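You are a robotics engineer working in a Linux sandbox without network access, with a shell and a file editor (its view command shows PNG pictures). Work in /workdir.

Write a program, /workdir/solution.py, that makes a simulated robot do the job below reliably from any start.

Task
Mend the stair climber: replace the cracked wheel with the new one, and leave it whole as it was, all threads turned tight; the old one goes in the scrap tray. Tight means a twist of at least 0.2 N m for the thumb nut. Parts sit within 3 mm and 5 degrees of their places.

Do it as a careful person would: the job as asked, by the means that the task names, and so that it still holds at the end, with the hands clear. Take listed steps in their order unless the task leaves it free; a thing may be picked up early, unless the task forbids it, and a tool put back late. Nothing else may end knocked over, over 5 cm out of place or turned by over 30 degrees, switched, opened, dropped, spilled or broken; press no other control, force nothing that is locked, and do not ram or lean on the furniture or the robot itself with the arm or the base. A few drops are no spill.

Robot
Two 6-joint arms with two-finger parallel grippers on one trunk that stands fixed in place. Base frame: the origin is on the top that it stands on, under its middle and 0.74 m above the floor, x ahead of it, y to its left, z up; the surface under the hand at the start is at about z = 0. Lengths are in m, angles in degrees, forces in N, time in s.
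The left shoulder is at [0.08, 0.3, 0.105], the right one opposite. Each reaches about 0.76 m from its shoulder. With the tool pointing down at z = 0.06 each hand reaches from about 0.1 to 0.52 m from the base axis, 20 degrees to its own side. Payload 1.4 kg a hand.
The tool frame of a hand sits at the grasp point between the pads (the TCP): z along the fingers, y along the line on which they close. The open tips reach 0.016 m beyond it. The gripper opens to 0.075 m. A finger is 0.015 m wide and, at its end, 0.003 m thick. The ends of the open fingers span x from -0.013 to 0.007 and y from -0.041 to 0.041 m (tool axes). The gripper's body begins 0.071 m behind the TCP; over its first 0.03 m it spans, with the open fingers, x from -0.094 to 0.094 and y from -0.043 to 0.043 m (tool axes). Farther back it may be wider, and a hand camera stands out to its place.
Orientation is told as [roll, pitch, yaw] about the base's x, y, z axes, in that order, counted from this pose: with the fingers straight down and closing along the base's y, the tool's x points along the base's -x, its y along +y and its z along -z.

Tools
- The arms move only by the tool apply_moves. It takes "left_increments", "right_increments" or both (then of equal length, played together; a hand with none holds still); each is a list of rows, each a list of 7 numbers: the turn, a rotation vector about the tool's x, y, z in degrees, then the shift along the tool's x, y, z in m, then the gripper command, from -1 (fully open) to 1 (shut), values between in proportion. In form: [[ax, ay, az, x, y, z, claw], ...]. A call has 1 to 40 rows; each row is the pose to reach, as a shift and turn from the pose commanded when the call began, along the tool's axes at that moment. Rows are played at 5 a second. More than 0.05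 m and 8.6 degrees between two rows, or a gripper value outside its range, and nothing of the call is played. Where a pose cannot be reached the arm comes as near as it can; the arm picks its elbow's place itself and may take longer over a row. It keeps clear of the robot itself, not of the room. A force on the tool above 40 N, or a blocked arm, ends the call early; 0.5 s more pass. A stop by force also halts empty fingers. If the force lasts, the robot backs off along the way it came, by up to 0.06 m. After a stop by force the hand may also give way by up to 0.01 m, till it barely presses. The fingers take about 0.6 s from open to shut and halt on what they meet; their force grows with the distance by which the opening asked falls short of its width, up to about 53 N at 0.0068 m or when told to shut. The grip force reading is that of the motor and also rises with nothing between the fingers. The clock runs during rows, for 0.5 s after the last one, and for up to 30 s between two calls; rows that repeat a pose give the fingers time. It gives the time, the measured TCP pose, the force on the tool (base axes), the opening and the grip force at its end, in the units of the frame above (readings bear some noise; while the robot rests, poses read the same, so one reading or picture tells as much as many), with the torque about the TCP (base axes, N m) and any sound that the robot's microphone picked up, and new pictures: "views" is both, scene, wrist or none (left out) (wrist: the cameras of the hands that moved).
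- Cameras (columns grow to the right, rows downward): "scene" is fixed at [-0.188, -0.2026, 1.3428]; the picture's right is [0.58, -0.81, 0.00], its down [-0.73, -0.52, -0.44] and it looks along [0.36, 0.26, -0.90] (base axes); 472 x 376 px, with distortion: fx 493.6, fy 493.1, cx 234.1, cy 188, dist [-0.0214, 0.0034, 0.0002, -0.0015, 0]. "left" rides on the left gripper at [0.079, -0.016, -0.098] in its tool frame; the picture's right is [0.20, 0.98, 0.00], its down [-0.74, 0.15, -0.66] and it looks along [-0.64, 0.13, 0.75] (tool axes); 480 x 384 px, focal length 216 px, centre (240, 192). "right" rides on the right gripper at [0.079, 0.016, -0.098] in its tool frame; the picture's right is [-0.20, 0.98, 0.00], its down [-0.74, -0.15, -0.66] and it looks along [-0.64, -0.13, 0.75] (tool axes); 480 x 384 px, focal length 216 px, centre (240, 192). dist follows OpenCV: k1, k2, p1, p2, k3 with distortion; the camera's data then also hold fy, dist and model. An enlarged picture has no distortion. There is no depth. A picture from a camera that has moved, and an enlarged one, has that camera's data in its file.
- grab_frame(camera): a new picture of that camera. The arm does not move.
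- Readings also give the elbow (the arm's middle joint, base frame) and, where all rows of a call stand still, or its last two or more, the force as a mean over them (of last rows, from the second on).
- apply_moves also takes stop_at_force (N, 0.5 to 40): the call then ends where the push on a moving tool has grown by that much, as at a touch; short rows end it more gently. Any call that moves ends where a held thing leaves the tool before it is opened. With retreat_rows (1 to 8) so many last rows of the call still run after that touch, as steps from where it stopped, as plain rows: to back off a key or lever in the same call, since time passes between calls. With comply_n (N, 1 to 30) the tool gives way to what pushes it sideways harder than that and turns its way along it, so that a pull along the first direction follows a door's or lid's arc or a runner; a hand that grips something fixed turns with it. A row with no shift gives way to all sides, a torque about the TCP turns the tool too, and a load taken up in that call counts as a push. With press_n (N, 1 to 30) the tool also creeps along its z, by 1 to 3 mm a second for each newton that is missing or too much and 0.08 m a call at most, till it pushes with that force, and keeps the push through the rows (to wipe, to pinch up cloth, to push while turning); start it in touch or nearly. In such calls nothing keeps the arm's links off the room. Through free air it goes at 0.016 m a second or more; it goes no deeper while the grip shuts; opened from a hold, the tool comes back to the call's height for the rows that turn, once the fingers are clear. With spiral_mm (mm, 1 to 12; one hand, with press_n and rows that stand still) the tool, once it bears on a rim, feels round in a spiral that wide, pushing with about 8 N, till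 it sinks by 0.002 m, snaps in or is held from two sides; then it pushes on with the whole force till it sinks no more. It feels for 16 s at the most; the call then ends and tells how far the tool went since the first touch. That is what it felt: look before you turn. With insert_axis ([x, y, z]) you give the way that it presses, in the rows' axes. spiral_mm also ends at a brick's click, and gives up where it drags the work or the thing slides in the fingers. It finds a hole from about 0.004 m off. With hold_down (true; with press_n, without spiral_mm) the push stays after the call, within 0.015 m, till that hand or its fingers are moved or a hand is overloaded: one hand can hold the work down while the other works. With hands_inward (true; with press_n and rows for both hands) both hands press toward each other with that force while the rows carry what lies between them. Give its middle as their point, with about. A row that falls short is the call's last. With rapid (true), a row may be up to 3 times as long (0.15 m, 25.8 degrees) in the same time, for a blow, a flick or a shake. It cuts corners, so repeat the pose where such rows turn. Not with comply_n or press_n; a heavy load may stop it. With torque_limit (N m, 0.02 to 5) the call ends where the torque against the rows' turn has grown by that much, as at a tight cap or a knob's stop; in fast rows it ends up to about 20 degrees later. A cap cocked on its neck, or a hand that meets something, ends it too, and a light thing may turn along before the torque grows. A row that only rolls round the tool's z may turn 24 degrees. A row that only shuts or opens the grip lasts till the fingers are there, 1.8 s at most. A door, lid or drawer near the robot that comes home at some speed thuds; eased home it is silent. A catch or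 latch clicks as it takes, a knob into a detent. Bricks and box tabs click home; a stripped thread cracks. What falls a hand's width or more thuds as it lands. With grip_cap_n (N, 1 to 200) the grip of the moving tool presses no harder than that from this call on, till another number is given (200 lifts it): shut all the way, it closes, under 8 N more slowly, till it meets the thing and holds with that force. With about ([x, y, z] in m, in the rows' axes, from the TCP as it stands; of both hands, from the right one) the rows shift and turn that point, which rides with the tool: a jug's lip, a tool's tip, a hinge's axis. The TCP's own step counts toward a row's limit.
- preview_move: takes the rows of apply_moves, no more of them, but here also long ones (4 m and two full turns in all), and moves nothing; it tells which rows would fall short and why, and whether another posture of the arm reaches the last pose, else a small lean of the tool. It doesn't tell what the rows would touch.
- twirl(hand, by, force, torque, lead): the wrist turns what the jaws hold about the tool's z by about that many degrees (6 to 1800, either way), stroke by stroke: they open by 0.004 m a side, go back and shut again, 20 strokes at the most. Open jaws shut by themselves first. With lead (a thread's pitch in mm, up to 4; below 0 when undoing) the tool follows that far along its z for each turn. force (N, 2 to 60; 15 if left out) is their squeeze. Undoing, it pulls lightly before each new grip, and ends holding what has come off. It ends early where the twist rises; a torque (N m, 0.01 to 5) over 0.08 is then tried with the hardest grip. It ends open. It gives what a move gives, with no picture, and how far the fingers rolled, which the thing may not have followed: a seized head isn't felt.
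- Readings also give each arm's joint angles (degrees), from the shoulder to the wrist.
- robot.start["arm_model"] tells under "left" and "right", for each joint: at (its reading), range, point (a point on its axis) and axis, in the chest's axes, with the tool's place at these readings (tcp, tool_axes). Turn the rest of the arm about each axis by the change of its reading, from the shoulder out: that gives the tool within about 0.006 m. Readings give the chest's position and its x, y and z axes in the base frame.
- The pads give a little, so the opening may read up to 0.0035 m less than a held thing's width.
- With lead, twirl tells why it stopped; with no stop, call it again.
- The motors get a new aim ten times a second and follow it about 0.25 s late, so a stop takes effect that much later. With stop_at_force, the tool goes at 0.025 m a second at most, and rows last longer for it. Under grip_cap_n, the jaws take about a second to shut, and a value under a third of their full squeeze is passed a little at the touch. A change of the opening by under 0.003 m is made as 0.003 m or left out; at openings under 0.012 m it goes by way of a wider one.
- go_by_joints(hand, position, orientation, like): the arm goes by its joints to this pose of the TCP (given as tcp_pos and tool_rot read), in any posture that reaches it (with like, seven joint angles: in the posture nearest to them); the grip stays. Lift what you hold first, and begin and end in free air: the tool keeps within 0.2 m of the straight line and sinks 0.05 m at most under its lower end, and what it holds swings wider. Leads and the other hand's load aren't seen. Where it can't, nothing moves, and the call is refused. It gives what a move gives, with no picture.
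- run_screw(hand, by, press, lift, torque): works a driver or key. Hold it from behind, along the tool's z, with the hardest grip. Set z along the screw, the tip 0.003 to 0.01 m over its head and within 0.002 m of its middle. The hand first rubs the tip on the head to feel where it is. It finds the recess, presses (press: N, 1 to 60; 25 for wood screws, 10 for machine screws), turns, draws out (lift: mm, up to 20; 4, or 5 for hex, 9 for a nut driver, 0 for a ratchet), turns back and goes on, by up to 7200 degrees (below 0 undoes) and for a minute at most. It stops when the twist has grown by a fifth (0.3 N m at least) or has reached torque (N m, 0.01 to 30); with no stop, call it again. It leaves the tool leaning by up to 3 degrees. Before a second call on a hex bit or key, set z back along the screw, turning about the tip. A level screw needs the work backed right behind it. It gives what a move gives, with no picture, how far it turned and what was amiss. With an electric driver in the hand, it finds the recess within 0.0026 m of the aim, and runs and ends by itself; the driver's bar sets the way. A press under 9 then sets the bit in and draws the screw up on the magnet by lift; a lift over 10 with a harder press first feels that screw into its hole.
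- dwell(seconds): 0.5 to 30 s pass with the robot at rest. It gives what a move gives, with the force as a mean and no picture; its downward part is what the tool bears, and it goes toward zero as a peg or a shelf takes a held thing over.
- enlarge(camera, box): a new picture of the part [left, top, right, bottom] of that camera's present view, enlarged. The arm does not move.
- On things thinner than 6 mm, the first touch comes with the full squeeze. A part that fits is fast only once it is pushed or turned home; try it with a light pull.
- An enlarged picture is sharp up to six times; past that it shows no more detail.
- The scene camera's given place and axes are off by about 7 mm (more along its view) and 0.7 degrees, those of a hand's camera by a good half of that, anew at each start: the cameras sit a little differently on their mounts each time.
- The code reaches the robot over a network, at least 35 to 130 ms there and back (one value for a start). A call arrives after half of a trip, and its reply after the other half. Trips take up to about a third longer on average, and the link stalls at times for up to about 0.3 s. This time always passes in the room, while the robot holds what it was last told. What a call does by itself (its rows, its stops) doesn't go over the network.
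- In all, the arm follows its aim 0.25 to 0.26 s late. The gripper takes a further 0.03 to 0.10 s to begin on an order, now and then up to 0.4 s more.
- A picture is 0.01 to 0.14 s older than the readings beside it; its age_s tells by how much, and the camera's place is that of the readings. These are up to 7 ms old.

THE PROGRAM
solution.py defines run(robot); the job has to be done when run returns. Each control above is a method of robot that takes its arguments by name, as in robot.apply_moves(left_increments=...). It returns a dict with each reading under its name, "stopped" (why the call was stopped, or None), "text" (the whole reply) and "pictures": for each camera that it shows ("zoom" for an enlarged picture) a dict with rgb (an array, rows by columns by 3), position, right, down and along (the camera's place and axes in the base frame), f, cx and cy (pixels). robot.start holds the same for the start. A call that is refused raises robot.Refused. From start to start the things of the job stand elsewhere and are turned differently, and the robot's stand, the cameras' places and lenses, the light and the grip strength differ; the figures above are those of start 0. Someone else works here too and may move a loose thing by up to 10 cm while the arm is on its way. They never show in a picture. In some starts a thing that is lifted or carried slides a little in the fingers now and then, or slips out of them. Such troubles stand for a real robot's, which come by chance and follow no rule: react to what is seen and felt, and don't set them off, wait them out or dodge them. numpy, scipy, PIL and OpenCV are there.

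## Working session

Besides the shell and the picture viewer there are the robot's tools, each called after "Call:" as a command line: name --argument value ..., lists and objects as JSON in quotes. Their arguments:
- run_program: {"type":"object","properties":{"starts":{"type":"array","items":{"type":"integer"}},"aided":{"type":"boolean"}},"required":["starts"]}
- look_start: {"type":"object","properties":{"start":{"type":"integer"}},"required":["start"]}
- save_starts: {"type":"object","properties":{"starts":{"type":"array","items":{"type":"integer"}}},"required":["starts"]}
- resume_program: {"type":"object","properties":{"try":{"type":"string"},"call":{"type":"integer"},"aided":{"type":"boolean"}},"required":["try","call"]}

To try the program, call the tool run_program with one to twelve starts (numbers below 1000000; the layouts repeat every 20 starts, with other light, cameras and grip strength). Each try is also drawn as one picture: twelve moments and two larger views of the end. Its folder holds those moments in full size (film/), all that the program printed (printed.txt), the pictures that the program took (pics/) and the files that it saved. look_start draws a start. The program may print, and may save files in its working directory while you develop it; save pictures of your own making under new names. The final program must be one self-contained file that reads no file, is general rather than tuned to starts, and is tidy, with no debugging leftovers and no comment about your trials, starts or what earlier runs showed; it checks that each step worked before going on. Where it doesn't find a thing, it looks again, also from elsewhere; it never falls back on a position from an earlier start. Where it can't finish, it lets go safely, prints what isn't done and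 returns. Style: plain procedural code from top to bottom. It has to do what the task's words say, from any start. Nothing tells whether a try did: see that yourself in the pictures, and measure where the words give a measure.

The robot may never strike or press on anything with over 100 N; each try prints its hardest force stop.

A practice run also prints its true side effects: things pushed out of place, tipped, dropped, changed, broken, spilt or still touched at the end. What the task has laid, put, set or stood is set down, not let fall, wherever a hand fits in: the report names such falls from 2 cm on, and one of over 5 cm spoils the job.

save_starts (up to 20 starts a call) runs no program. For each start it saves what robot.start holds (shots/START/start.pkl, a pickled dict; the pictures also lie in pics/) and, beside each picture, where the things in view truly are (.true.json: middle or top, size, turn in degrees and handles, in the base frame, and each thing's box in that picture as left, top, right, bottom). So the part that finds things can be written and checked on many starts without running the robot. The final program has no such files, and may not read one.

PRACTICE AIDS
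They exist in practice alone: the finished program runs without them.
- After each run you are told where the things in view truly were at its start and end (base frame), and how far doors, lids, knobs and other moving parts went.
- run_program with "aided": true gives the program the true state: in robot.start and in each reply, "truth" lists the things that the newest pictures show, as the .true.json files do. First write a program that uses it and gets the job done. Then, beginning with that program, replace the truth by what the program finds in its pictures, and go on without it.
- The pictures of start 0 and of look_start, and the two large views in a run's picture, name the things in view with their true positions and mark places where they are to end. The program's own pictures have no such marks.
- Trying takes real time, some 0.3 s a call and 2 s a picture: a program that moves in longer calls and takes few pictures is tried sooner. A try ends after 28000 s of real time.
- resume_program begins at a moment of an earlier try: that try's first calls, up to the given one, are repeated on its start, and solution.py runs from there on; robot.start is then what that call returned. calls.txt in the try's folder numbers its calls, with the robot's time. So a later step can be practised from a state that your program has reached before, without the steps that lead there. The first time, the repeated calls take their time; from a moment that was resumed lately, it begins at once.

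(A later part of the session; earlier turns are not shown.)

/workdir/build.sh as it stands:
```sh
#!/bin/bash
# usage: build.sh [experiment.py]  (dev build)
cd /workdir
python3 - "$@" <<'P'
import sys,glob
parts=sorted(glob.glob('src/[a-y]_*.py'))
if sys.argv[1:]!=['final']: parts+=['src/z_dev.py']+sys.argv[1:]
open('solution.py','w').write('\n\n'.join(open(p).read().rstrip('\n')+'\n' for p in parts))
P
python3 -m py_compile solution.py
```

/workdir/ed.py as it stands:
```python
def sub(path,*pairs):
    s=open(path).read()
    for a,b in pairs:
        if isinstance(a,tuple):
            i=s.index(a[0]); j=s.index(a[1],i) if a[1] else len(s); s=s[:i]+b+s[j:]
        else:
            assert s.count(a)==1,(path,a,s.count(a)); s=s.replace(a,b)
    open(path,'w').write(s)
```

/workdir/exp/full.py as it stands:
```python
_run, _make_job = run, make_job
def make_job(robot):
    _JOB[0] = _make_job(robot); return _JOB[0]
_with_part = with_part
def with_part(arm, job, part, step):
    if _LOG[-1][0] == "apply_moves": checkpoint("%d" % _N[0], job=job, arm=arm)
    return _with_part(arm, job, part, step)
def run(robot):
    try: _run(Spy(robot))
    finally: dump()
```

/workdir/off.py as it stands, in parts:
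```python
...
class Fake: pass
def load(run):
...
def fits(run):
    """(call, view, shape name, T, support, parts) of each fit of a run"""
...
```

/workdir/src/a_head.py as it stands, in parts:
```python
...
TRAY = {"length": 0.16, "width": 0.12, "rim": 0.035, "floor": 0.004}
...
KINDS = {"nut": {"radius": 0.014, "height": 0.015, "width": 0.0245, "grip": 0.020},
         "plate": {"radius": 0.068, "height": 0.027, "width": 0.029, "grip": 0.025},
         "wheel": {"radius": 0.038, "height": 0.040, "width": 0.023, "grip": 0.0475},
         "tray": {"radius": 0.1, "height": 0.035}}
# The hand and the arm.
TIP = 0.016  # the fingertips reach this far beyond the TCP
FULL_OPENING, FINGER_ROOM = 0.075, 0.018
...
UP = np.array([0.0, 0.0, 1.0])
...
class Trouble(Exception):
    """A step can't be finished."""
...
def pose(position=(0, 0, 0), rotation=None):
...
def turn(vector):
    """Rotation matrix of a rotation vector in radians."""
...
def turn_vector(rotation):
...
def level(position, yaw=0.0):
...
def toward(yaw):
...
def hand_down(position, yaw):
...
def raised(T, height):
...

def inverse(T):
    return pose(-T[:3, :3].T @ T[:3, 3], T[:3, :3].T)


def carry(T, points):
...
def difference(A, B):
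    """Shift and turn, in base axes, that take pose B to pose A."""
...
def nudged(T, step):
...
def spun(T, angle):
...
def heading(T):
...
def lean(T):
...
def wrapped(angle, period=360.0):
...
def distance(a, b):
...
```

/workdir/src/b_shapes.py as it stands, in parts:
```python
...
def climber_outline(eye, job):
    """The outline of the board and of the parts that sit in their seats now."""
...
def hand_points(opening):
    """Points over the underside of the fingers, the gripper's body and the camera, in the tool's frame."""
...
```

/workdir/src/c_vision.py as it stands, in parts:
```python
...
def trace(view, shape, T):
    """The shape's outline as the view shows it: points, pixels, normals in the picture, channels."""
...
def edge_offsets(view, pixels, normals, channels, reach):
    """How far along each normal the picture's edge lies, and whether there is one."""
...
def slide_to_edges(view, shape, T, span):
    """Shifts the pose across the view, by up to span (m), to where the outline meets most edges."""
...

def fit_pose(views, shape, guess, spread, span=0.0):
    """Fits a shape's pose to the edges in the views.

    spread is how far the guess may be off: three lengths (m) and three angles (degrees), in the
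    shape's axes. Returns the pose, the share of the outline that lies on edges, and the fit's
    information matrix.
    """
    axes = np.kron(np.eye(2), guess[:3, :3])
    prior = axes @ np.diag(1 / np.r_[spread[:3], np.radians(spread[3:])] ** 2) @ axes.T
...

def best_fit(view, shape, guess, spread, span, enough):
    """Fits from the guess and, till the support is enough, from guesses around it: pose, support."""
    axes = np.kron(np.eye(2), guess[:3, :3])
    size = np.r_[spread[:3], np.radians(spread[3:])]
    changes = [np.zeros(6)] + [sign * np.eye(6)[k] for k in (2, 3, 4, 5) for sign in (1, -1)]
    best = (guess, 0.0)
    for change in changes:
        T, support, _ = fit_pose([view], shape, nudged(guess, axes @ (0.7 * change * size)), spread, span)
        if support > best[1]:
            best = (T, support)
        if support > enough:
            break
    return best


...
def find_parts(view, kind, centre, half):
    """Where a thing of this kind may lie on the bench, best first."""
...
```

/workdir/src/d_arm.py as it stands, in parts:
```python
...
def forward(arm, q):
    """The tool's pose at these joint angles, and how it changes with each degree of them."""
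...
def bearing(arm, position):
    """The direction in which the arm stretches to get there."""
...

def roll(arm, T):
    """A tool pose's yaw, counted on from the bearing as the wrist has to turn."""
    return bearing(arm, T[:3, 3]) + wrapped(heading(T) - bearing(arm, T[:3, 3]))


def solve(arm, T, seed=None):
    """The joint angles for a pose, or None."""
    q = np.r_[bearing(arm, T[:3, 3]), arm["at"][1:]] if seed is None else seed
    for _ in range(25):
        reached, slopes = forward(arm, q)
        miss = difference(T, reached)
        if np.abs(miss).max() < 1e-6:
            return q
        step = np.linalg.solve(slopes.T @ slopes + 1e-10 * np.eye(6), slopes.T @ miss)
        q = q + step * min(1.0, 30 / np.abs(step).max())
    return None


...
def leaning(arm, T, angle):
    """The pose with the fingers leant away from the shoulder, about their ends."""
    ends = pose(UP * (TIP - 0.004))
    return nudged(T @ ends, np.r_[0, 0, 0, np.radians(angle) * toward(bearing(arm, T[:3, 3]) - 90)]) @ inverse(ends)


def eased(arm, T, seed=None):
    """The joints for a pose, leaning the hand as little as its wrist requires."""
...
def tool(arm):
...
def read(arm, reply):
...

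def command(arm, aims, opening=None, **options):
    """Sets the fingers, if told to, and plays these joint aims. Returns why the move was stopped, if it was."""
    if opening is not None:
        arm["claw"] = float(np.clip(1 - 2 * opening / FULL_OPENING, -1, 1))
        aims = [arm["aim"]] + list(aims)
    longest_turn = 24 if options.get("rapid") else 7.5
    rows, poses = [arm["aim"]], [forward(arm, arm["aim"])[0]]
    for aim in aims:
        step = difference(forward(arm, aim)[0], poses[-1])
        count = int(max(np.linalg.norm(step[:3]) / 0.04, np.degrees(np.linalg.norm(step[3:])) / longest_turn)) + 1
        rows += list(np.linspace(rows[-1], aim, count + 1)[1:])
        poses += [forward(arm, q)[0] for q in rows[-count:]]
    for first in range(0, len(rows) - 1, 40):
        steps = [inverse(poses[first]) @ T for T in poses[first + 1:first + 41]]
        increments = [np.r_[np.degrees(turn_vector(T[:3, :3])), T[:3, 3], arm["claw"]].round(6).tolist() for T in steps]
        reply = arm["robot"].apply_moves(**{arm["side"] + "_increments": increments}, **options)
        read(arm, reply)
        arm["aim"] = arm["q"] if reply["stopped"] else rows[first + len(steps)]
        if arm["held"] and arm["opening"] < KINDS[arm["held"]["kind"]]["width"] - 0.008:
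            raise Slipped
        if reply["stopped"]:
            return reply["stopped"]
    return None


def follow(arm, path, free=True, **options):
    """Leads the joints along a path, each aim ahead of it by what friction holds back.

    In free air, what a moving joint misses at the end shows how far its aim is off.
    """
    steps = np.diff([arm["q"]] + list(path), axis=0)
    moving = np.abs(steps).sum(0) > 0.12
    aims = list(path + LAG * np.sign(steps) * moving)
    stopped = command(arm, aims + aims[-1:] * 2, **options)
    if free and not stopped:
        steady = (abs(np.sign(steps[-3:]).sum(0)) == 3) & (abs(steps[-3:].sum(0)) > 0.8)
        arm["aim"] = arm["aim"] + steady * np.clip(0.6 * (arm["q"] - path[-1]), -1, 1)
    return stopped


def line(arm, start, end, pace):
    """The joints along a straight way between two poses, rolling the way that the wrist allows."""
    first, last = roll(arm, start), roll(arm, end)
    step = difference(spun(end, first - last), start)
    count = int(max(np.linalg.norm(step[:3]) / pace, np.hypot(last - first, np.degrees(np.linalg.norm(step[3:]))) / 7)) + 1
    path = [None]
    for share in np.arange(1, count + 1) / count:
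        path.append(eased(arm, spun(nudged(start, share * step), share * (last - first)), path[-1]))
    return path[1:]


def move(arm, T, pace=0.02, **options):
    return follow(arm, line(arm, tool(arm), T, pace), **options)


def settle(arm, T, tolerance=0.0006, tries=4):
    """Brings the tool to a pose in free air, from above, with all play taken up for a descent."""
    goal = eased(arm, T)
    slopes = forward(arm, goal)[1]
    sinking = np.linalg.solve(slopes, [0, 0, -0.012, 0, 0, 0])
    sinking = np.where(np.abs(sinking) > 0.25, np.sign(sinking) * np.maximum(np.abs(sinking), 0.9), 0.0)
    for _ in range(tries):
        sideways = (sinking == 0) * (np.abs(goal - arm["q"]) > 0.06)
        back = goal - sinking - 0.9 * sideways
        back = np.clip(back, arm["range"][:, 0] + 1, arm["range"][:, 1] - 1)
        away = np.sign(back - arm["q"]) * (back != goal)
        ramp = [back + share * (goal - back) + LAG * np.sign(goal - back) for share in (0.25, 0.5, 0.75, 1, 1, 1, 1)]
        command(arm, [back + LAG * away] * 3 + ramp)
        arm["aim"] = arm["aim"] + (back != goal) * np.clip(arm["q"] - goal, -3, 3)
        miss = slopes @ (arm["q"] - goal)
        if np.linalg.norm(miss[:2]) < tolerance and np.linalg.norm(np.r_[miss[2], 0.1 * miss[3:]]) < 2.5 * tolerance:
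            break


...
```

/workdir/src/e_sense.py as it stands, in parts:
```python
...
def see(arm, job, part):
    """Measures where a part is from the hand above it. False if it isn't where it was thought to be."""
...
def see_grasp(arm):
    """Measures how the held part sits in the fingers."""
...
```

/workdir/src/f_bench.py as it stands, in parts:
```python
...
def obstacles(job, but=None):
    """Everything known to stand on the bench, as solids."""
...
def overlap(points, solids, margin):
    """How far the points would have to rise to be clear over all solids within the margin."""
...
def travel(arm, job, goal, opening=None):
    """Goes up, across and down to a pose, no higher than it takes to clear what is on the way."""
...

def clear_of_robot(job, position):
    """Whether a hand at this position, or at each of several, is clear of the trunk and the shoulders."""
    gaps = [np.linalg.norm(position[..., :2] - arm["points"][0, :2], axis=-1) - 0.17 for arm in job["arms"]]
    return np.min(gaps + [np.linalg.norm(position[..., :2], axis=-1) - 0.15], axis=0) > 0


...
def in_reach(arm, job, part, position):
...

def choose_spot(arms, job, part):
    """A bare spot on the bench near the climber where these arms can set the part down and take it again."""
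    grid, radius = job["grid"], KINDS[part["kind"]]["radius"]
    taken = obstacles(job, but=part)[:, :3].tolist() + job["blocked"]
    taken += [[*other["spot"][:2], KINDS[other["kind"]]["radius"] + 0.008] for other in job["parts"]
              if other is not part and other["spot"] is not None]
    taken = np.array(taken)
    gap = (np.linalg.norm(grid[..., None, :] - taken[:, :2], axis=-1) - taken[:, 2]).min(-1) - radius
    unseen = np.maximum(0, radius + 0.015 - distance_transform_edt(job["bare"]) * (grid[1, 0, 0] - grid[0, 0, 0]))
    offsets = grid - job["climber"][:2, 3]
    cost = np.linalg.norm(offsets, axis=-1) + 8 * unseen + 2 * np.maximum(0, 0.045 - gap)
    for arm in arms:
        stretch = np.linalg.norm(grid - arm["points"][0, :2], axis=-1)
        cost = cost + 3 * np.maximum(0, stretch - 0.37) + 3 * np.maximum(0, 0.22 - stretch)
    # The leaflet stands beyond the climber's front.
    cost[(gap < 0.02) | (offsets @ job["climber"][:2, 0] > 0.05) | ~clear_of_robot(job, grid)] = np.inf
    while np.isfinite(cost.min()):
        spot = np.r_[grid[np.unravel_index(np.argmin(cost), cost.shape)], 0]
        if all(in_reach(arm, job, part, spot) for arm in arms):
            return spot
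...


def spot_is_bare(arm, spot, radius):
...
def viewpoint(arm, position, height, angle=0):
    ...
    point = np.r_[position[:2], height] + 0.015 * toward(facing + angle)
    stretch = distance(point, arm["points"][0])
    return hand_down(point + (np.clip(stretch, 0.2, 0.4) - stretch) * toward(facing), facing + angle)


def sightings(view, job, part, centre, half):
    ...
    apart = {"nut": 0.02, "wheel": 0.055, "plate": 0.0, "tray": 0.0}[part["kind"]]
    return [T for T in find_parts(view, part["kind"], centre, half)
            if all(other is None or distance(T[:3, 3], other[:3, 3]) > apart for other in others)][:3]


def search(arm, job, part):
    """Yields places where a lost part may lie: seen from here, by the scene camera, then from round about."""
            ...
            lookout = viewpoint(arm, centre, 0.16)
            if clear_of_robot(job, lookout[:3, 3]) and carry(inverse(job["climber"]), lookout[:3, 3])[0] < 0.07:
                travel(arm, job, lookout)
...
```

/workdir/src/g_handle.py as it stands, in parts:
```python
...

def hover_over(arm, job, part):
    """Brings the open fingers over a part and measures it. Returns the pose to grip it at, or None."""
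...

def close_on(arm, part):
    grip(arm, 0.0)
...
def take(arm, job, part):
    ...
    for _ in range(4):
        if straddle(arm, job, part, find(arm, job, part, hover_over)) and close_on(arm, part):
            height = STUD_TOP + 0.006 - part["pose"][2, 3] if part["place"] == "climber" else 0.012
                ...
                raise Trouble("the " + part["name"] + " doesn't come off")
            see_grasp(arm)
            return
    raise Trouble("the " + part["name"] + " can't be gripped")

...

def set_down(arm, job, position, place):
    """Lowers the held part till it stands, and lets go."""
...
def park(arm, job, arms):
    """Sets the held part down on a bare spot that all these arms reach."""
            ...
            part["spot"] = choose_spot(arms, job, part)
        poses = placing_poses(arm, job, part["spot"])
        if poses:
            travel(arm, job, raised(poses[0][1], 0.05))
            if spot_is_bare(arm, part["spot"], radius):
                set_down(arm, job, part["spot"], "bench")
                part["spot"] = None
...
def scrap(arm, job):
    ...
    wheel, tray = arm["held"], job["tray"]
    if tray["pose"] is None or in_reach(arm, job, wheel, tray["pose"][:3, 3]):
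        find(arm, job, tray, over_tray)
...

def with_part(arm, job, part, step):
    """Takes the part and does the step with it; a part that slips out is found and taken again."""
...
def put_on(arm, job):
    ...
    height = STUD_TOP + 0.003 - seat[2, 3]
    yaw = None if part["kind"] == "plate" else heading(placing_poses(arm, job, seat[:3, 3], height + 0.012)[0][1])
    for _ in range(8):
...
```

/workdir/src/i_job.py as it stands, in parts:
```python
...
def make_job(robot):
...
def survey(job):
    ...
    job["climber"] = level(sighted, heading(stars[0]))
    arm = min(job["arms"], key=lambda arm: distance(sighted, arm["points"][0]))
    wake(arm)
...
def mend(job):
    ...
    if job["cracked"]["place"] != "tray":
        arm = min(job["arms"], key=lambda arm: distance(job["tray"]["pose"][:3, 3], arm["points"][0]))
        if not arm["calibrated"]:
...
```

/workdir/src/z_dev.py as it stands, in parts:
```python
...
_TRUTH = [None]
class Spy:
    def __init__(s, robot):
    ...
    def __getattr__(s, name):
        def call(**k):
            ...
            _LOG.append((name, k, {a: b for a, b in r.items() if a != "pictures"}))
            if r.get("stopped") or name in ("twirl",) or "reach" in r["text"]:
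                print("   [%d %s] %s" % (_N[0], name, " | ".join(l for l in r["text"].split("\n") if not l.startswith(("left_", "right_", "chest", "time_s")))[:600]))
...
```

```bash
cd /workdir && cat > t.py <<'E'
from ed import sub
sub('src/d_arm.py',
('''    q = np.r_[bearing(arm, T[:3, 3]), arm["at"][1:]] if seed is None else seed
''','''    facing, senses = bearing(arm, T[:3, 3]), np.sign(arm["axes"][:, 2])
    q = np.r_[facing * senses[0], arm["at"][1:5], (roll(arm, T) - facing) * senses[5]] if seed is None else seed
'''),
('''def roll(arm, T):''','''def stretch(arm, position):
    return distance(position, arm["points"][0])


def roll(arm, T):'''),
(('def command(','def follow('),'''def increments(arm, joints):
    """The rows that take the tool from its commanded pose through the poses at these joints."""
    steps = [inverse(forward(arm, arm["aim"])[0]) @ forward(arm, q)[0] for q in joints]
    return {arm["side"] + "_increments":
            [np.r_[np.degrees(turn_vector(T[:3, :3])), T[:3, 3], arm["claw"]].round(6).tolist() for T in steps]}


def command(arm, aims, opening=None, **options):
    """Sets the fingers, if told to, and plays these joint aims. Returns why the move was stopped, if it was."""
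    if opening is not None:
        arm["claw"] = float(np.clip(1 - 2 * opening / FULL_OPENING, -1, 1))
        aims = [arm["aim"]] + list(aims)
    longest_turn = 24 if options.get("rapid") else 7.5
    rows = [arm["aim"]]
    for aim in aims:
        step = difference(forward(arm, aim)[0], forward(arm, rows[-1])[0])
        count = int(max(np.linalg.norm(step[:3]) / 0.04, np.degrees(np.linalg.norm(step[3:])) / longest_turn)) + 1
        rows += list(np.linspace(rows[-1], aim, count + 1)[1:])
    for first in range(1, len(rows), 40):
        reply = arm["robot"].apply_moves(**increments(arm, rows[first:first + 40]), **options)
        read(arm, reply)
        arm["aim"] = arm["q"] if reply["stopped"] else rows[first:first + 40][-1]
        if arm["held"] and arm["opening"] < KINDS[arm["held"]["kind"]]["width"] - 0.008:
            raise Slipped
        if reply["stopped"]:
            return reply["stopped"]
    return None


def correct_aim(arm, miss):
    """What a joint misses in free air shows how far its aim is off."""
    if "out of reach" not in arm["reply"]["text"]:
        arm["aim"] = arm["aim"] + miss


'''),
('''    """Leads the joints along a path, each aim ahead of it by what friction holds back.

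    In free air, what a moving joint misses at the end shows how far its aim is off.
    """''','''    """Leads the joints along a path, each aim ahead of it by what friction holds back."""'''),
('''        arm["aim"] = arm["aim"] + steady * np.clip(0.6 * (arm["q"] - path[-1]), -1, 1)''','''        correct_aim(arm, steady * np.clip(0.6 * (arm["q"] - path[-1]), -1, 1))'''),
('''        arm["aim"] = arm["aim"] + (back != goal) * np.clip(arm["q"] - goal, -3, 3)''','''        correct_aim(arm, (back != goal) * np.clip(arm["q"] - goal, -3, 3))'''),
(('def line(','def move('),'''def line(arm, start, end, pace):
    """The joints along a straight way between two poses, bent round the shoulder and rolling as the wrist allows."""
    first, last = roll(arm, start), roll(arm, end)
    step = difference(spun(end, first - last), start)
    count = int(max(np.linalg.norm(step[:3]) / pace, np.hypot(last - first, np.degrees(np.linalg.norm(step[3:]))) / 7)) + 1
    nearest, path = min(stretch(arm, start[:3, 3]), stretch(arm, end[:3, 3]), 0.2), [None]
    for share in np.arange(1, count + 1) / count:
        T = spun(nudged(start, share * step), share * (last - first))
        T[:3, 3] += max(0.0, nearest - stretch(arm, T[:3, 3])) * toward(bearing(arm, T[:3, 3]))
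        path.append(eased(arm, T, path[-1]))
    return path[1:]


def clears_body(arm, T):
    """Whether the arm gets down to this pose, and a little beyond, without meeting the robot's own body."""
    if stretch(arm, T[:3, 3]) > 0.22 and np.hypot(*T[:2, 3]) > 0.25:
        return True
    beyond = pose(-0.006 * (toward(bearing(arm, T[:3, 3])) + UP)) @ T
    path = line(arm, tool(arm), raised(T, 0.08), 0.05)[-39:] + [eased(arm, beyond)]
    return "body" not in arm["robot"].preview_move(**increments(arm, path))["text"]


'''),
)
sub('src/f_bench.py',
(('def clear_of_robot(','def choose_spot('),'''def clear_of_robot(job, position, margin):
    """Whether a position, or each of several, is this far from the trunk and from the shoulders' axes."""
    feet = np.array([arm["points"][0, :2] for arm in job["arms"]] + [(-0.03, 0)])
    return np.linalg.norm(position[..., None, :2] - feet, axis=-1).min(-1) > margin


def rated_poses(arm, job, part, make_pose, rise):
    """The tool poses, by yaw, at which the hand is clear and can also stand higher: (cost, pose)."""
    solids, points = obstacles(job, but=part), hand_points(KINDS[part["kind"]]["width"] + FINGER_ROOM)
    facing, rated = bearing(arm, make_pose(0)[:3, 3]), []
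    for angle in (0, 30, -30, 60, -60, 90, -90):
        T = make_pose(facing + angle)
        try:
            low, high = (forward(arm, eased(arm, raised(T, up)) + arm["offset"])[0] for up in (0, rise))
        except Trouble:
            continue
        # Open fingers bear a lean about their closing line better than one across it.
        weights = [1 if arm["held"] else 3, 1, 1]
        forced = [np.linalg.norm(weights * turn_vector(T[:3, :3].T @ reached[:3, :3])) for reached in (low, high)]
        if overlap(carry(low, points), solids, 0.006) == 0:
            rated.append((np.degrees(np.mean(forced)) + abs(angle) / 120, low))
    return rated


def grasp_poses(arm, job, part, where):
    """Poses of the tool round a part that lies there; close to the shoulder the hand has to lean back."""
    def at(yaw, back):
        return leaning(arm, where @ hand_down(UP * KINDS[part["kind"]]["grip"], yaw - heading(where)), -back)

    rated = [(cost + back, T) for back in ((0, 15, 30) if stretch(arm, where[:3, 3]) < 0.18 else (0,))
             for cost, T in rated_poses(arm, job, part, lambda yaw: at(yaw, back), 0.0)]
    return [entry for entry in rated if entry[0] < 35]


def placing_poses(arm, job, position, rise=0.0):
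    """Poses of the tool that hold its part level at this position, turned any way."""
    back = inverse(arm["grasp"])
    return rated_poses(arm, job, arm["held"], lambda yaw: level(position, yaw - heading(back)) @ back, rise)


def best_pose(arm, rated):
    return next((T for _, T in sorted(rated, key=lambda entry: entry[0]) if clears_body(arm, T)), None)


'''),
('''~clear_of_robot(job, grid)]''','''~clear_of_robot(job, grid, 0.185)]'''),
('''        stretch = np.linalg.norm(grid - arm["points"][0, :2], axis=-1)
        cost = cost + 3 * np.maximum(0, stretch - 0.37) + 3 * np.maximum(0, 0.22 - stretch)''',
'''        out = np.linalg.norm(grid - arm["points"][0, :2], axis=-1)
        cost = cost + 3 * np.maximum(0, out - 0.37) + 3 * np.maximum(0, 0.22 - out)'''),
('''if all(in_reach(arm, job, part, spot) for arm in arms):''','''if all(any(rating < 10 for rating, _ in grasp_poses(arm, job, part, pose(spot))) for arm in arms):'''),
('''    stretch = distance(point, arm["points"][0])
    return hand_down(point + (np.clip(stretch, 0.2, 0.4) - stretch) * toward(facing), facing + angle)''',
'''    return hand_down(point + (np.clip(stretch(arm, point), 0.2, 0.4) - stretch(arm, point)) * toward(facing), facing + angle)'''),
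('''    return [T for T in find_parts(view, part["kind"], centre, half)
            if all(''','''    return [T for T in find_parts(view, part["kind"], centre, half) if clear_of_robot(job, T[:3, 3], 0.09)
            and all('''),
('''if clear_of_robot(job, lookout[:3, 3]) and''','''if clear_of_robot(job, lookout[:3, 3], 0.17) and'''),
)
sub('src/g_handle.py',
(('def hover_over(','def close_on('),'''def clearance(part):
    """From its grip, the hand has to rise this far for the fingertips to be clear over a part."""
    kind = KINDS[part["kind"]]
    return kind["height"] + TIP + 0.006 - kind["grip"]


def hover_over(arm, job, part):
    """Brings the open fingers over a part and measures it. Returns the pose to grip it at, or None."""
    rated, before = grasp_poses(arm, job, part, part["pose"]), part["pose"]
    if part["kind"] == "plate" and part["place"] == "bench":
        # The plate goes back the way round that it was, so the wrist has to be at ease over its seat too.
        needed = heading(job["climber"]) - heading(before) - bearing(arm, job["climber"][:3, 3])
        rated = [(cost + abs(wrapped(heading(T) + needed)) / 60, T) for cost, T in rated]
    goal = best_pose(arm, rated)
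    if goal is None:
        return None
    travel(arm, job, raised(goal, clearance(part) + 0.008), KINDS[part["kind"]]["width"] + FINGER_ROOM)
    return pose(part["pose"][:3, 3] - before[:3, 3]) @ goal if see(arm, job, part) else None


def over_tray(arm, job, tray):
    """Brings the held wheel over the middle of the tray. Returns the pose that sets it in, or None."""
    goal = best_pose(arm, [entry for entry in placing_poses(arm, job, tray["pose"][:3, 3]) if entry[0] < 14])
    for _ in range(5):
        if goal is None:
            break
        travel(arm, job, raised(goal, TRAY["rim"] + 0.025))
        if not see(arm, job, tray):
            break
        floor = tray["pose"][:3, 3] + UP * TRAY["floor"]
        goal = pose(floor - (goal @ arm["grasp"])[:3, 3]) @ goal
        if distance(floor, (tool(arm) @ arm["grasp"])[:3, 3]) < 0.01:
            return goal
    return None


def find(arm, job, part, hover):
    """Hovers over a thing, wherever it has got to. Returns what hover gives."""
    if part["place"] == "climber":
        part["pose"] = job["climber"] @ part["seat"]
    last = part["pose"]
    found = None if last is None else hover(arm, job, part)
    if found is None and part["place"] == "bench":
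        for place in search(arm, job, part):
            if part["kind"] == "plate":
                place = spun(place, 120 * round(wrapped(heading(last) - heading(place)) / 120))
            part["pose"] = place
            found = hover(arm, job, part)
            if found is not None:
                break
            part["pose"] = last
    return found


def straddle(arm, job, part, goal):
    """Centres the open fingers over a part and lowers them round it. False if it has moved or they miss it."""
    offset = goal[:3, 3] - part["pose"][:3, 3]

    def target(height):
        return pose(part["pose"][:3, 3] + offset + UP * height, goal[:3, :3])

    def miss(height):
        return np.abs(carry(inverse(target(height)), tool(arm)[:3, 3]))

    for attempt in range(6):
        settle(arm, target(clearance(part)), 0.001, tries=2)
        if not see(arm, job, part):
            break
        if miss(clearance(part)).max() < 0.004:
            move(arm, target(0), 0.004)
            if see(arm, job, part) and (miss(0) < np.array([0.002, 0.003, 0.002]) * (1 + 0.2 * attempt)).all():
                return True
            move(arm, raised(tool(arm), clearance(part)), 0.006)
    return False


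'''),
('''        if straddle(arm, job, part, find(arm, job, part, hover_over)) and close_on(arm, part):''','''        goal = find(arm, job, part, hover_over)
        if goal is None:
            raise Trouble("the " + part["name"] + " can't be found within reach")
        if straddle(arm, job, part, goal) and close_on(arm, part):'''),
('''def set_down(arm, job, position, place):''','''def set_down(arm, job, goal, place):'''),
('''    see_grasp(arm)
    goal = placing_poses(arm, job, position)[0][1]
''','''    see_grasp(arm)
'''),
('''        poses = placing_poses(arm, job, part["spot"])
        if poses:
            travel(arm, job, raised(poses[0][1], 0.05))
            if spot_is_bare(arm, part["spot"], radius):
                set_down(arm, job, part["spot"], "bench")''','''        goal = best_pose(arm, placing_poses(arm, job, part["spot"]))
        if goal is not None:
            travel(arm, job, raised(goal, 0.05))
            if spot_is_bare(arm, part["spot"], radius):
                set_down(arm, job, goal, "bench")'''),
(('    if tray["pose"] is None or in_reach','def with_part('),'''    near = tray["pose"] is None or stretch(arm, tray["pose"][:3, 3]) < 0.54
    goal = find(arm, job, tray, over_tray) if near else None
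    if goal is None:
        park(arm, job, job["arms"])
    else:
        set_down(arm, job, goal, "tray")
        x, y, z = carry(inverse(tray["pose"]), wheel["pose"][:3, 3])
        if abs(x) > TRAY["length"] / 2 or abs(y) > TRAY["width"] / 2 or z > TRAY["rim"] / 2:
            wheel["place"] = "bench"


'''),
('''heading(placing_poses(arm, job, seat[:3, 3], height + 0.012)[0][1])''','''heading(best_pose(arm, placing_poses(arm, job, seat[:3, 3], height + 0.012)))'''),
)
sub('src/i_job.py',
('''key=lambda arm: distance(sighted, arm["points"][0]))''','''key=lambda arm: stretch(arm, sighted))'''),
('''key=lambda arm: distance(job["tray"]["pose"][:3, 3], arm["points"][0]))''','''key=lambda arm: stretch(arm, job["tray"]["pose"][:3, 3]))'''),
)
sub('src/z_dev.py',
('''class Spy:''','''import builtins as _b
_OUT = open("log.txt", "w", buffering=1)
def print(*a):
    _b.print(*a, file=_OUT)
    if a and isinstance(a[0], str) and (not a[0].startswith(("[", " ")) or "left the tool" in a[0]): _b.print(*[str(x)[:200] for x in a])
class Spy:'''),
('''or "reach" in r["text"]:''','''or "reach" in r["text"] or "sound" in r["text"] or name == "preview_move":'''),
)
E
python3 t.py; python3 - <<'E'
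import json,numpy as np
for s in range(20):
    th=json.load(open('/workdir/shots/%d/pics/000_scene.true.json'%s))['things']
    g=lambda n:[np.array(t['centre']) for t in th if t['name']==n and 'centre' in t]
    c=g('star plate')[0]; w=[p for p in g('wheel') if p[2]<0.03]; tr=g('scrap tray')
    J=[np.array([.06,.3]),np.array([.06,-.3])]; k=int(np.argmin([np.linalg.norm(c[:2]-j) for j in J]))
    d=lambda p:round(float(np.linalg.norm(p[:2]-J[k])),3)
    print(s,'LR'[k],c[:2],d(c),'wheel',[d(p) for p in w],'tray',[d(p) for p in tr])
E
```

```text
0 L [0.348 0.21 ] 0.302 wheel [0.222] tray [0.504]
1 R [ 0.298 -0.09 ] 0.317 wheel [0.15] tray [0.253]
2 R [ 0.348 -0.09 ] 0.356 wheel [0.204] tray [0.298]
3 L [0.348 0.21 ] 0.302 wheel [0.219] tray [0.504]
4 R [ 0.348 -0.09 ] 0.356 wheel [0.218] tray [0.298]
5 R [ 0.348 -0.09 ] 0.356 wheel [0.214] tray [0.298]
6 R [ 0.348 -0.09 ] 0.356 wheel [0.134] tray [0.298]
7 R [ 0.298 -0.09 ] 0.317 wheel [0.291] tray [0.253]
8 R [ 0.348 -0.09 ] 0.356 wheel [0.347] tray [0.298]
9 R [ 0.298 -0.09 ] 0.317 wheel [0.287] tray [0.253]
10 R [ 0.348 -0.09 ] 0.356 wheel [0.23] tray [0.298]
11 R [ 0.348 -0.14 ] 0.329 wheel [0.339] tray [0.322]
12 R [ 0.348 -0.14 ] 0.329 wheel [0.188] tray [0.322]
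13 L [0.239 0.041] 0.315 wheel [0.455] tray [0.649]
14 R [ 0.348 -0.09 ] 0.356 wheel [0.263] tray [0.298]
15 R [ 0.348 -0.09 ] 0.356 wheel [0.156] tray [0.298]
16 R [ 0.348 -0.14 ] 0.329 wheel [0.314] tray [0.322]
17 R [ 0.348 -0.09 ] 0.356 wheel [0.165] tray [0.298]
18 R [ 0.348 -0.14 ] 0.329 wheel [0.126] tray [0.322]
19 R [ 0.298 -0.09 ] 0.317 wheel [0.194] tray [0.253]
```

```bash
cd /workdir && cat > t.py <<'E'
from off import *
import collections
r=load('020_start8'); job=make_job(r); out=collections.defaultdict(list)
for n,get,name,T,s,parts in fits('020_start8'):
    if name in ('nut_outline','wheel_outline','plate_outline','tray_outline','ring_outline'): shape=globals()[name]
    elif parts and n>6:
        for p,(nm,pl,se) in zip(job['parts'],parts): p['place'],p['seated']=pl,se
        job['spare']['seat']=[w['seat'] for w,(nm,_,_) in zip(job['wheels'],parts) if nm=='cracked wheel'][0]
        shape=lambda eye: climber_outline(eye,job)
    else: continue
    v=get(); out[name].append(len(trace(v,shape,T)[0])/len(shape(carry(inverse(T),v['camera'][:3,3]))))
for k,v in out.items(): print(k,len(v),np.percentile(v,[0,10,50,100]))
E
python3 t.py
```

```text
plate_outline 11 [0.79 0.8  0.85 0.89]
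<lambda> 105 [0.42 0.51 0.74 0.89]
nut_outline 23 [0.87 0.87 0.9  1.  ]
wheel_outline 9 [0.8  0.81 0.83 0.95]
tray_outline 1 [0.57 0.57 0.57 0.57]
ring_outline 30 [1. 1. 1. 1.]
```

```bash
cd /workdir && cat > t.py <<'E'
from ed import sub
sub('src/c_vision.py',
(('def fit_pose(','def best_fit('),'''def fit_pose(view, shape, guess, spread, span):
    """Fits a shape's pose to the edges in the view.

    spread is how far the guess may be off: three lengths (m) and three angles (degrees), in the
    shape's axes. Returns the pose and its support: the share of the outline that lies on edges.
    """
    axes, camera = np.kron(np.eye(2), guess[:3, :3]), view["camera"]
    prior = axes @ np.diag(1 / np.r_[spread[:3], np.radians(spread[3:])] ** 2) @ axes.T
    T = slide_to_edges(view, shape, guess, span) if span else guess
    widths = [0.01, 0.007, 0.005, 0.0035, 0.0025, 0.0016, 0.001, 0.0007, 0.0005, 0.0005]
    for width in [w for w in widths if w <= max(0.0035, 0.6 * max(spread[:3]))]:
        points, pixels, normals, channels = trace(view, shape, T)
        if len(points) < 8:
            return guess, 0.0
        depth = (points - camera[:3, 3]) @ camera[:3, 2]
        reach = int(np.clip(round(width * view["f"] / np.median(depth)), 2, 200))
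        offsets, found = edge_offsets(view, pixels, normals, channels, reach)
        inward = -(normals * (pixels - view["centre"])).sum(1) / view["f"]
        slope = np.c_[normals, inward] @ camera[:3, :3].T * (view["f"] / depth)[:, None]
        rows, offsets, step = np.c_[slope, np.cross(points - T[:3, 3], slope)][found], offsets[found], np.zeros(6)
        for _ in range(4):
            left = offsets - rows @ step
            weight = (abs(left) < reach) / (reach ** 2 / 4 + 4 * left ** 2)
            step = np.linalg.solve(rows.T @ (rows * weight[:, None]) + prior,
                                   rows.T @ (weight * offsets) + prior @ difference(guess, T))
        T = nudged(T, step)
    whole = len(shape(carry(inverse(T), camera[:3, 3])))
    return T, float((abs(offsets - rows @ step) < reach / 2).sum() / max(len(points), 0.4 * whole))


'''),
('''T, support, _ = fit_pose([view], shape,''','''T, support = fit_pose(view, shape,'''),
)
E
python3 t.py && ./build.sh exp/full.py && cat > t2.py <<'E'
from off import *
r=load('020_start8'); job=make_job(r)
for n,get,name,T,s,parts in list(fits('020_start8'))[:60]:
    if name in ('nut_outline','wheel_outline','plate_outline','tray_outline'):
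        G=nudged(T,np.r_[0.002,-0.002,0.001,0,0,0]); T2,s2=fit_pose(get(),globals()[name],G,[0.004]*3+[1.5,1.5,8],0.008); print(n,name,round(s,2),round(s2,2),difference(T2,T)[:3]*1000)
for s in (18,6,13,0):
    rb=Fake(); rb.start=pickle.load(open('shots/%d/start.pkl'%s,'rb')); job=make_job(rb)
    th=json.load(open('/workdir/shots/%d/pics/000_scene.true.json'%s))['things']
    g=lambda n:[t for t in th if t['name']==n and 'centre' in t]
    c=np.array(g('star plate')[0]['centre']); arm=min(job['arms'],key=lambda a:stretch(a,c))
    job['climber']=level(c*[1,1,0],g('star plate')[0]['yaw']+90)
    w=[t for t in g('wheel') if t['centre'][2]<0.03][0]; job['spare']['pose']=level(np.array(w['centre'])*[1,1,0])
    print(s,[(round(c,1),round(heading(T)-bearing(arm,T[:3,3])),round(lean(T))) for c,T in sorted(grasp_poses(arm,job,job['spare'],job['spare']['pose']),key=lambda e:e[0])])
    arm['held']=job['cracked']=job['wheels'][0]; arm['grasp']=inverse(hand_down(UP*0.0475,0)); job['wheels'][0]['place']='hand'
    print('  tray',[(round(c,1),round(heading(T)-bearing(arm,T[:3,3])),round(lean(T))) for c,T in sorted(placing_poses(arm,job,np.array(g('scrap tray')[0]['centre'])*[1,1,0]),key=lambda e:e[0])])
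E
python3 t2.py
```

```text
5 plate_outline 0.83 0.83 [-0.01 -0.   -0.  ]
48 nut_outline 0.96 0.94 [-0.04 -0.01 -0.04]
51 nut_outline 0.95 0.96 [-0.01  0.01  0.01]
56 nut_outline 0.95 0.91 [ 0.05  0.04 -0.04]
96 nut_outline 0.95 0.97 [-0.1  -0.07 -0.07]
99 nut_outline 0.95 0.97 [ 0.04  0.   -0.04]
104 nut_outline 0.85 0.89 [ 0.02 -0.01 -0.01]
139 nut_outline 0.85 0.95 [-0.13 -0.16  0.11]
142 nut_outline 0.97 0.96 [ 0.02 -0.   -0.02]
147 nut_outline 0.97 0.96 [ 0.01 -0.02 -0.02]
162 plate_outline 0.94 0.94 [ 0. -0.  0.]
165 plate_outline 0.87 0.87 [-0.   -0.   -0.01]
170 plate_outline 0.71 0.69 [ 0.02  0.04 -0.05]
185 wheel_outline 0.85 0.83 [ 0.02  0.01 -0.02]
187 tray_outline 1.0 1.0 [ 0.07 -0.04 -0.06]
18 [(np.float64(0.0), 0, 0), (np.float64(0.3), 30, 0), (np.float64(0.3), -30, 0), (np.float64(0.5), -60, 0), (np.float64(0.5), 60, 0), (np.float64(0.8), -90, 0), (np.float64(0.8), 90, 0), (np.float64(15.0), 0, 15), (np.float64(15.3), -29, 15), (np.float64(15.3), 29, 15), (np.float64(15.5), 59, 15), (np.float64(15.5), -59, 15), (np.float64(15.8), 90, 15), (np.float64(15.8), -90, 15), (np.float64(30.0), 0, 30), (np.float64(30.3), -27, 30), (np.float64(30.3), 27, 30), (np.float64(30.5), -56, 30), (np.float64(30.5), 56, 30), (np.float64(30.8), 90, 30), (np.float64(30.8), -90, 30)]
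  tray [(np.float64(0.0), 0, 0), (np.float64(0.3), -30, 0), (np.float64(0.3), 30, 0), (np.float64(0.5), -60, 0), (np.float64(0.5), 60, 0), (np.float64(0.8), -90, 0), (np.float64(0.8), 90, 0)]
6 [(np.float64(0.0), 0, 0), (np.float64(0.3), 30, 0), (np.float64(0.3), -30, 0), (np.float64(0.5), 60, 0), (np.float64(0.5), -60, 0), (np.float64(0.8), -90, 0), (np.float64(0.8), 90, 0), (np.float64(15.0), 0, 15), (np.float64(15.3), -29, 15), (np.float64(15.3), 29, 15), (np.float64(15.5), -59, 15), (np.float64(15.5), 59, 15), (np.float64(15.8), 90, 15), (np.float64(15.8), -90, 15), (np.float64(30.0), 0, 30), (np.float64(30.3), -27, 30), (np.float64(30.3), 27, 30), (np.float64(30.5), 56, 30), (np.float64(30.5), -56, 30), (np.float64(30.8), 90, 30), (np.float64(30.8), -90, 30)]
  tray [(np.float64(0.0), 0, 0), (np.float64(0.3), -30, 0), (np.float64(0.3), 30, 0), (np.float64(0.5), -60, 0), (np.float64(0.5), 60, 0), (np.float64(0.8), -90, 0), (np.float64(0.8), 90, 0)]
13 [(np.float64(0.5), -60, 0), (np.float64(0.5), 60, 0), (np.float64(0.8), -90, 0), (np.float64(0.8), 90, 0), (np.float64(1.0), -30, 0), (np.float64(1.0), 30, 0), (np.float64(2.6), 0, 3)]
  tray [(np.float64(33.8), -90, 33), (np.float64(33.8), 90, 33), (np.float64(39.5), -53, 39), (np.float64(39.5), 53, 39), (np.float64(42.0), 0, 42), (np.float64(42.3), -23, 42), (np.float64(42.3), 23, 42)]
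0 [(np.float64(0.0), 0, 0), (np.float64(0.3), 30, 0), (np.float64(0.3), -30, 0), (np.float64(0.5), -60, 0), (np.float64(0.5), 60, 0), (np.float64(0.8), -90, 0), (np.float64(0.8), 90, 0)]
  tray [(np.float64(3.8), -90, 3), (np.float64(3.8), 90, 3), (np.float64(6.5), -60, 6), (np.float64(6.6), 60, 6), (np.float64(12.0), 0, 12), (np.float64(12.3), -29, 12), (np.float64(12.3), 29, 12)]
```

```bash
cd /workdir && cat > t.py <<'E'
from ed import sub
sub('src/f_bench.py',
('''        return leaning(arm, where @ hand_down(UP * KINDS[part["kind"]]["grip"], yaw - heading(where)), -back)''',
'''        upright = where @ hand_down(UP * KINDS[part["kind"]]["grip"], yaw - heading(where))
        return upright @ pitched(back)'''),
)
sub('src/a_head.py',
('''def inverse(T):''','''def pitched(angle):
    """A turn of the tool about the line on which the fingertips close."""
    return pose(UP * PADS) @ pose(rotation=turn((0, np.radians(angle), 0))) @ pose(-UP * PADS)


def inverse(T):'''),
('''TIP = 0.016  # the fingertips reach this far beyond the TCP''','''TIP, PADS = 0.016, 0.012  # the fingers' ends, and where they grip, lie this far beyond the TCP'''),
)
sub('src/d_arm.py',('''    ends = pose(UP * (TIP - 0.004))''','''    ends = pose(UP * PADS)'''))
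E
python3 t.py && ./build.sh exp/full.py
```

```text
(no output)
```

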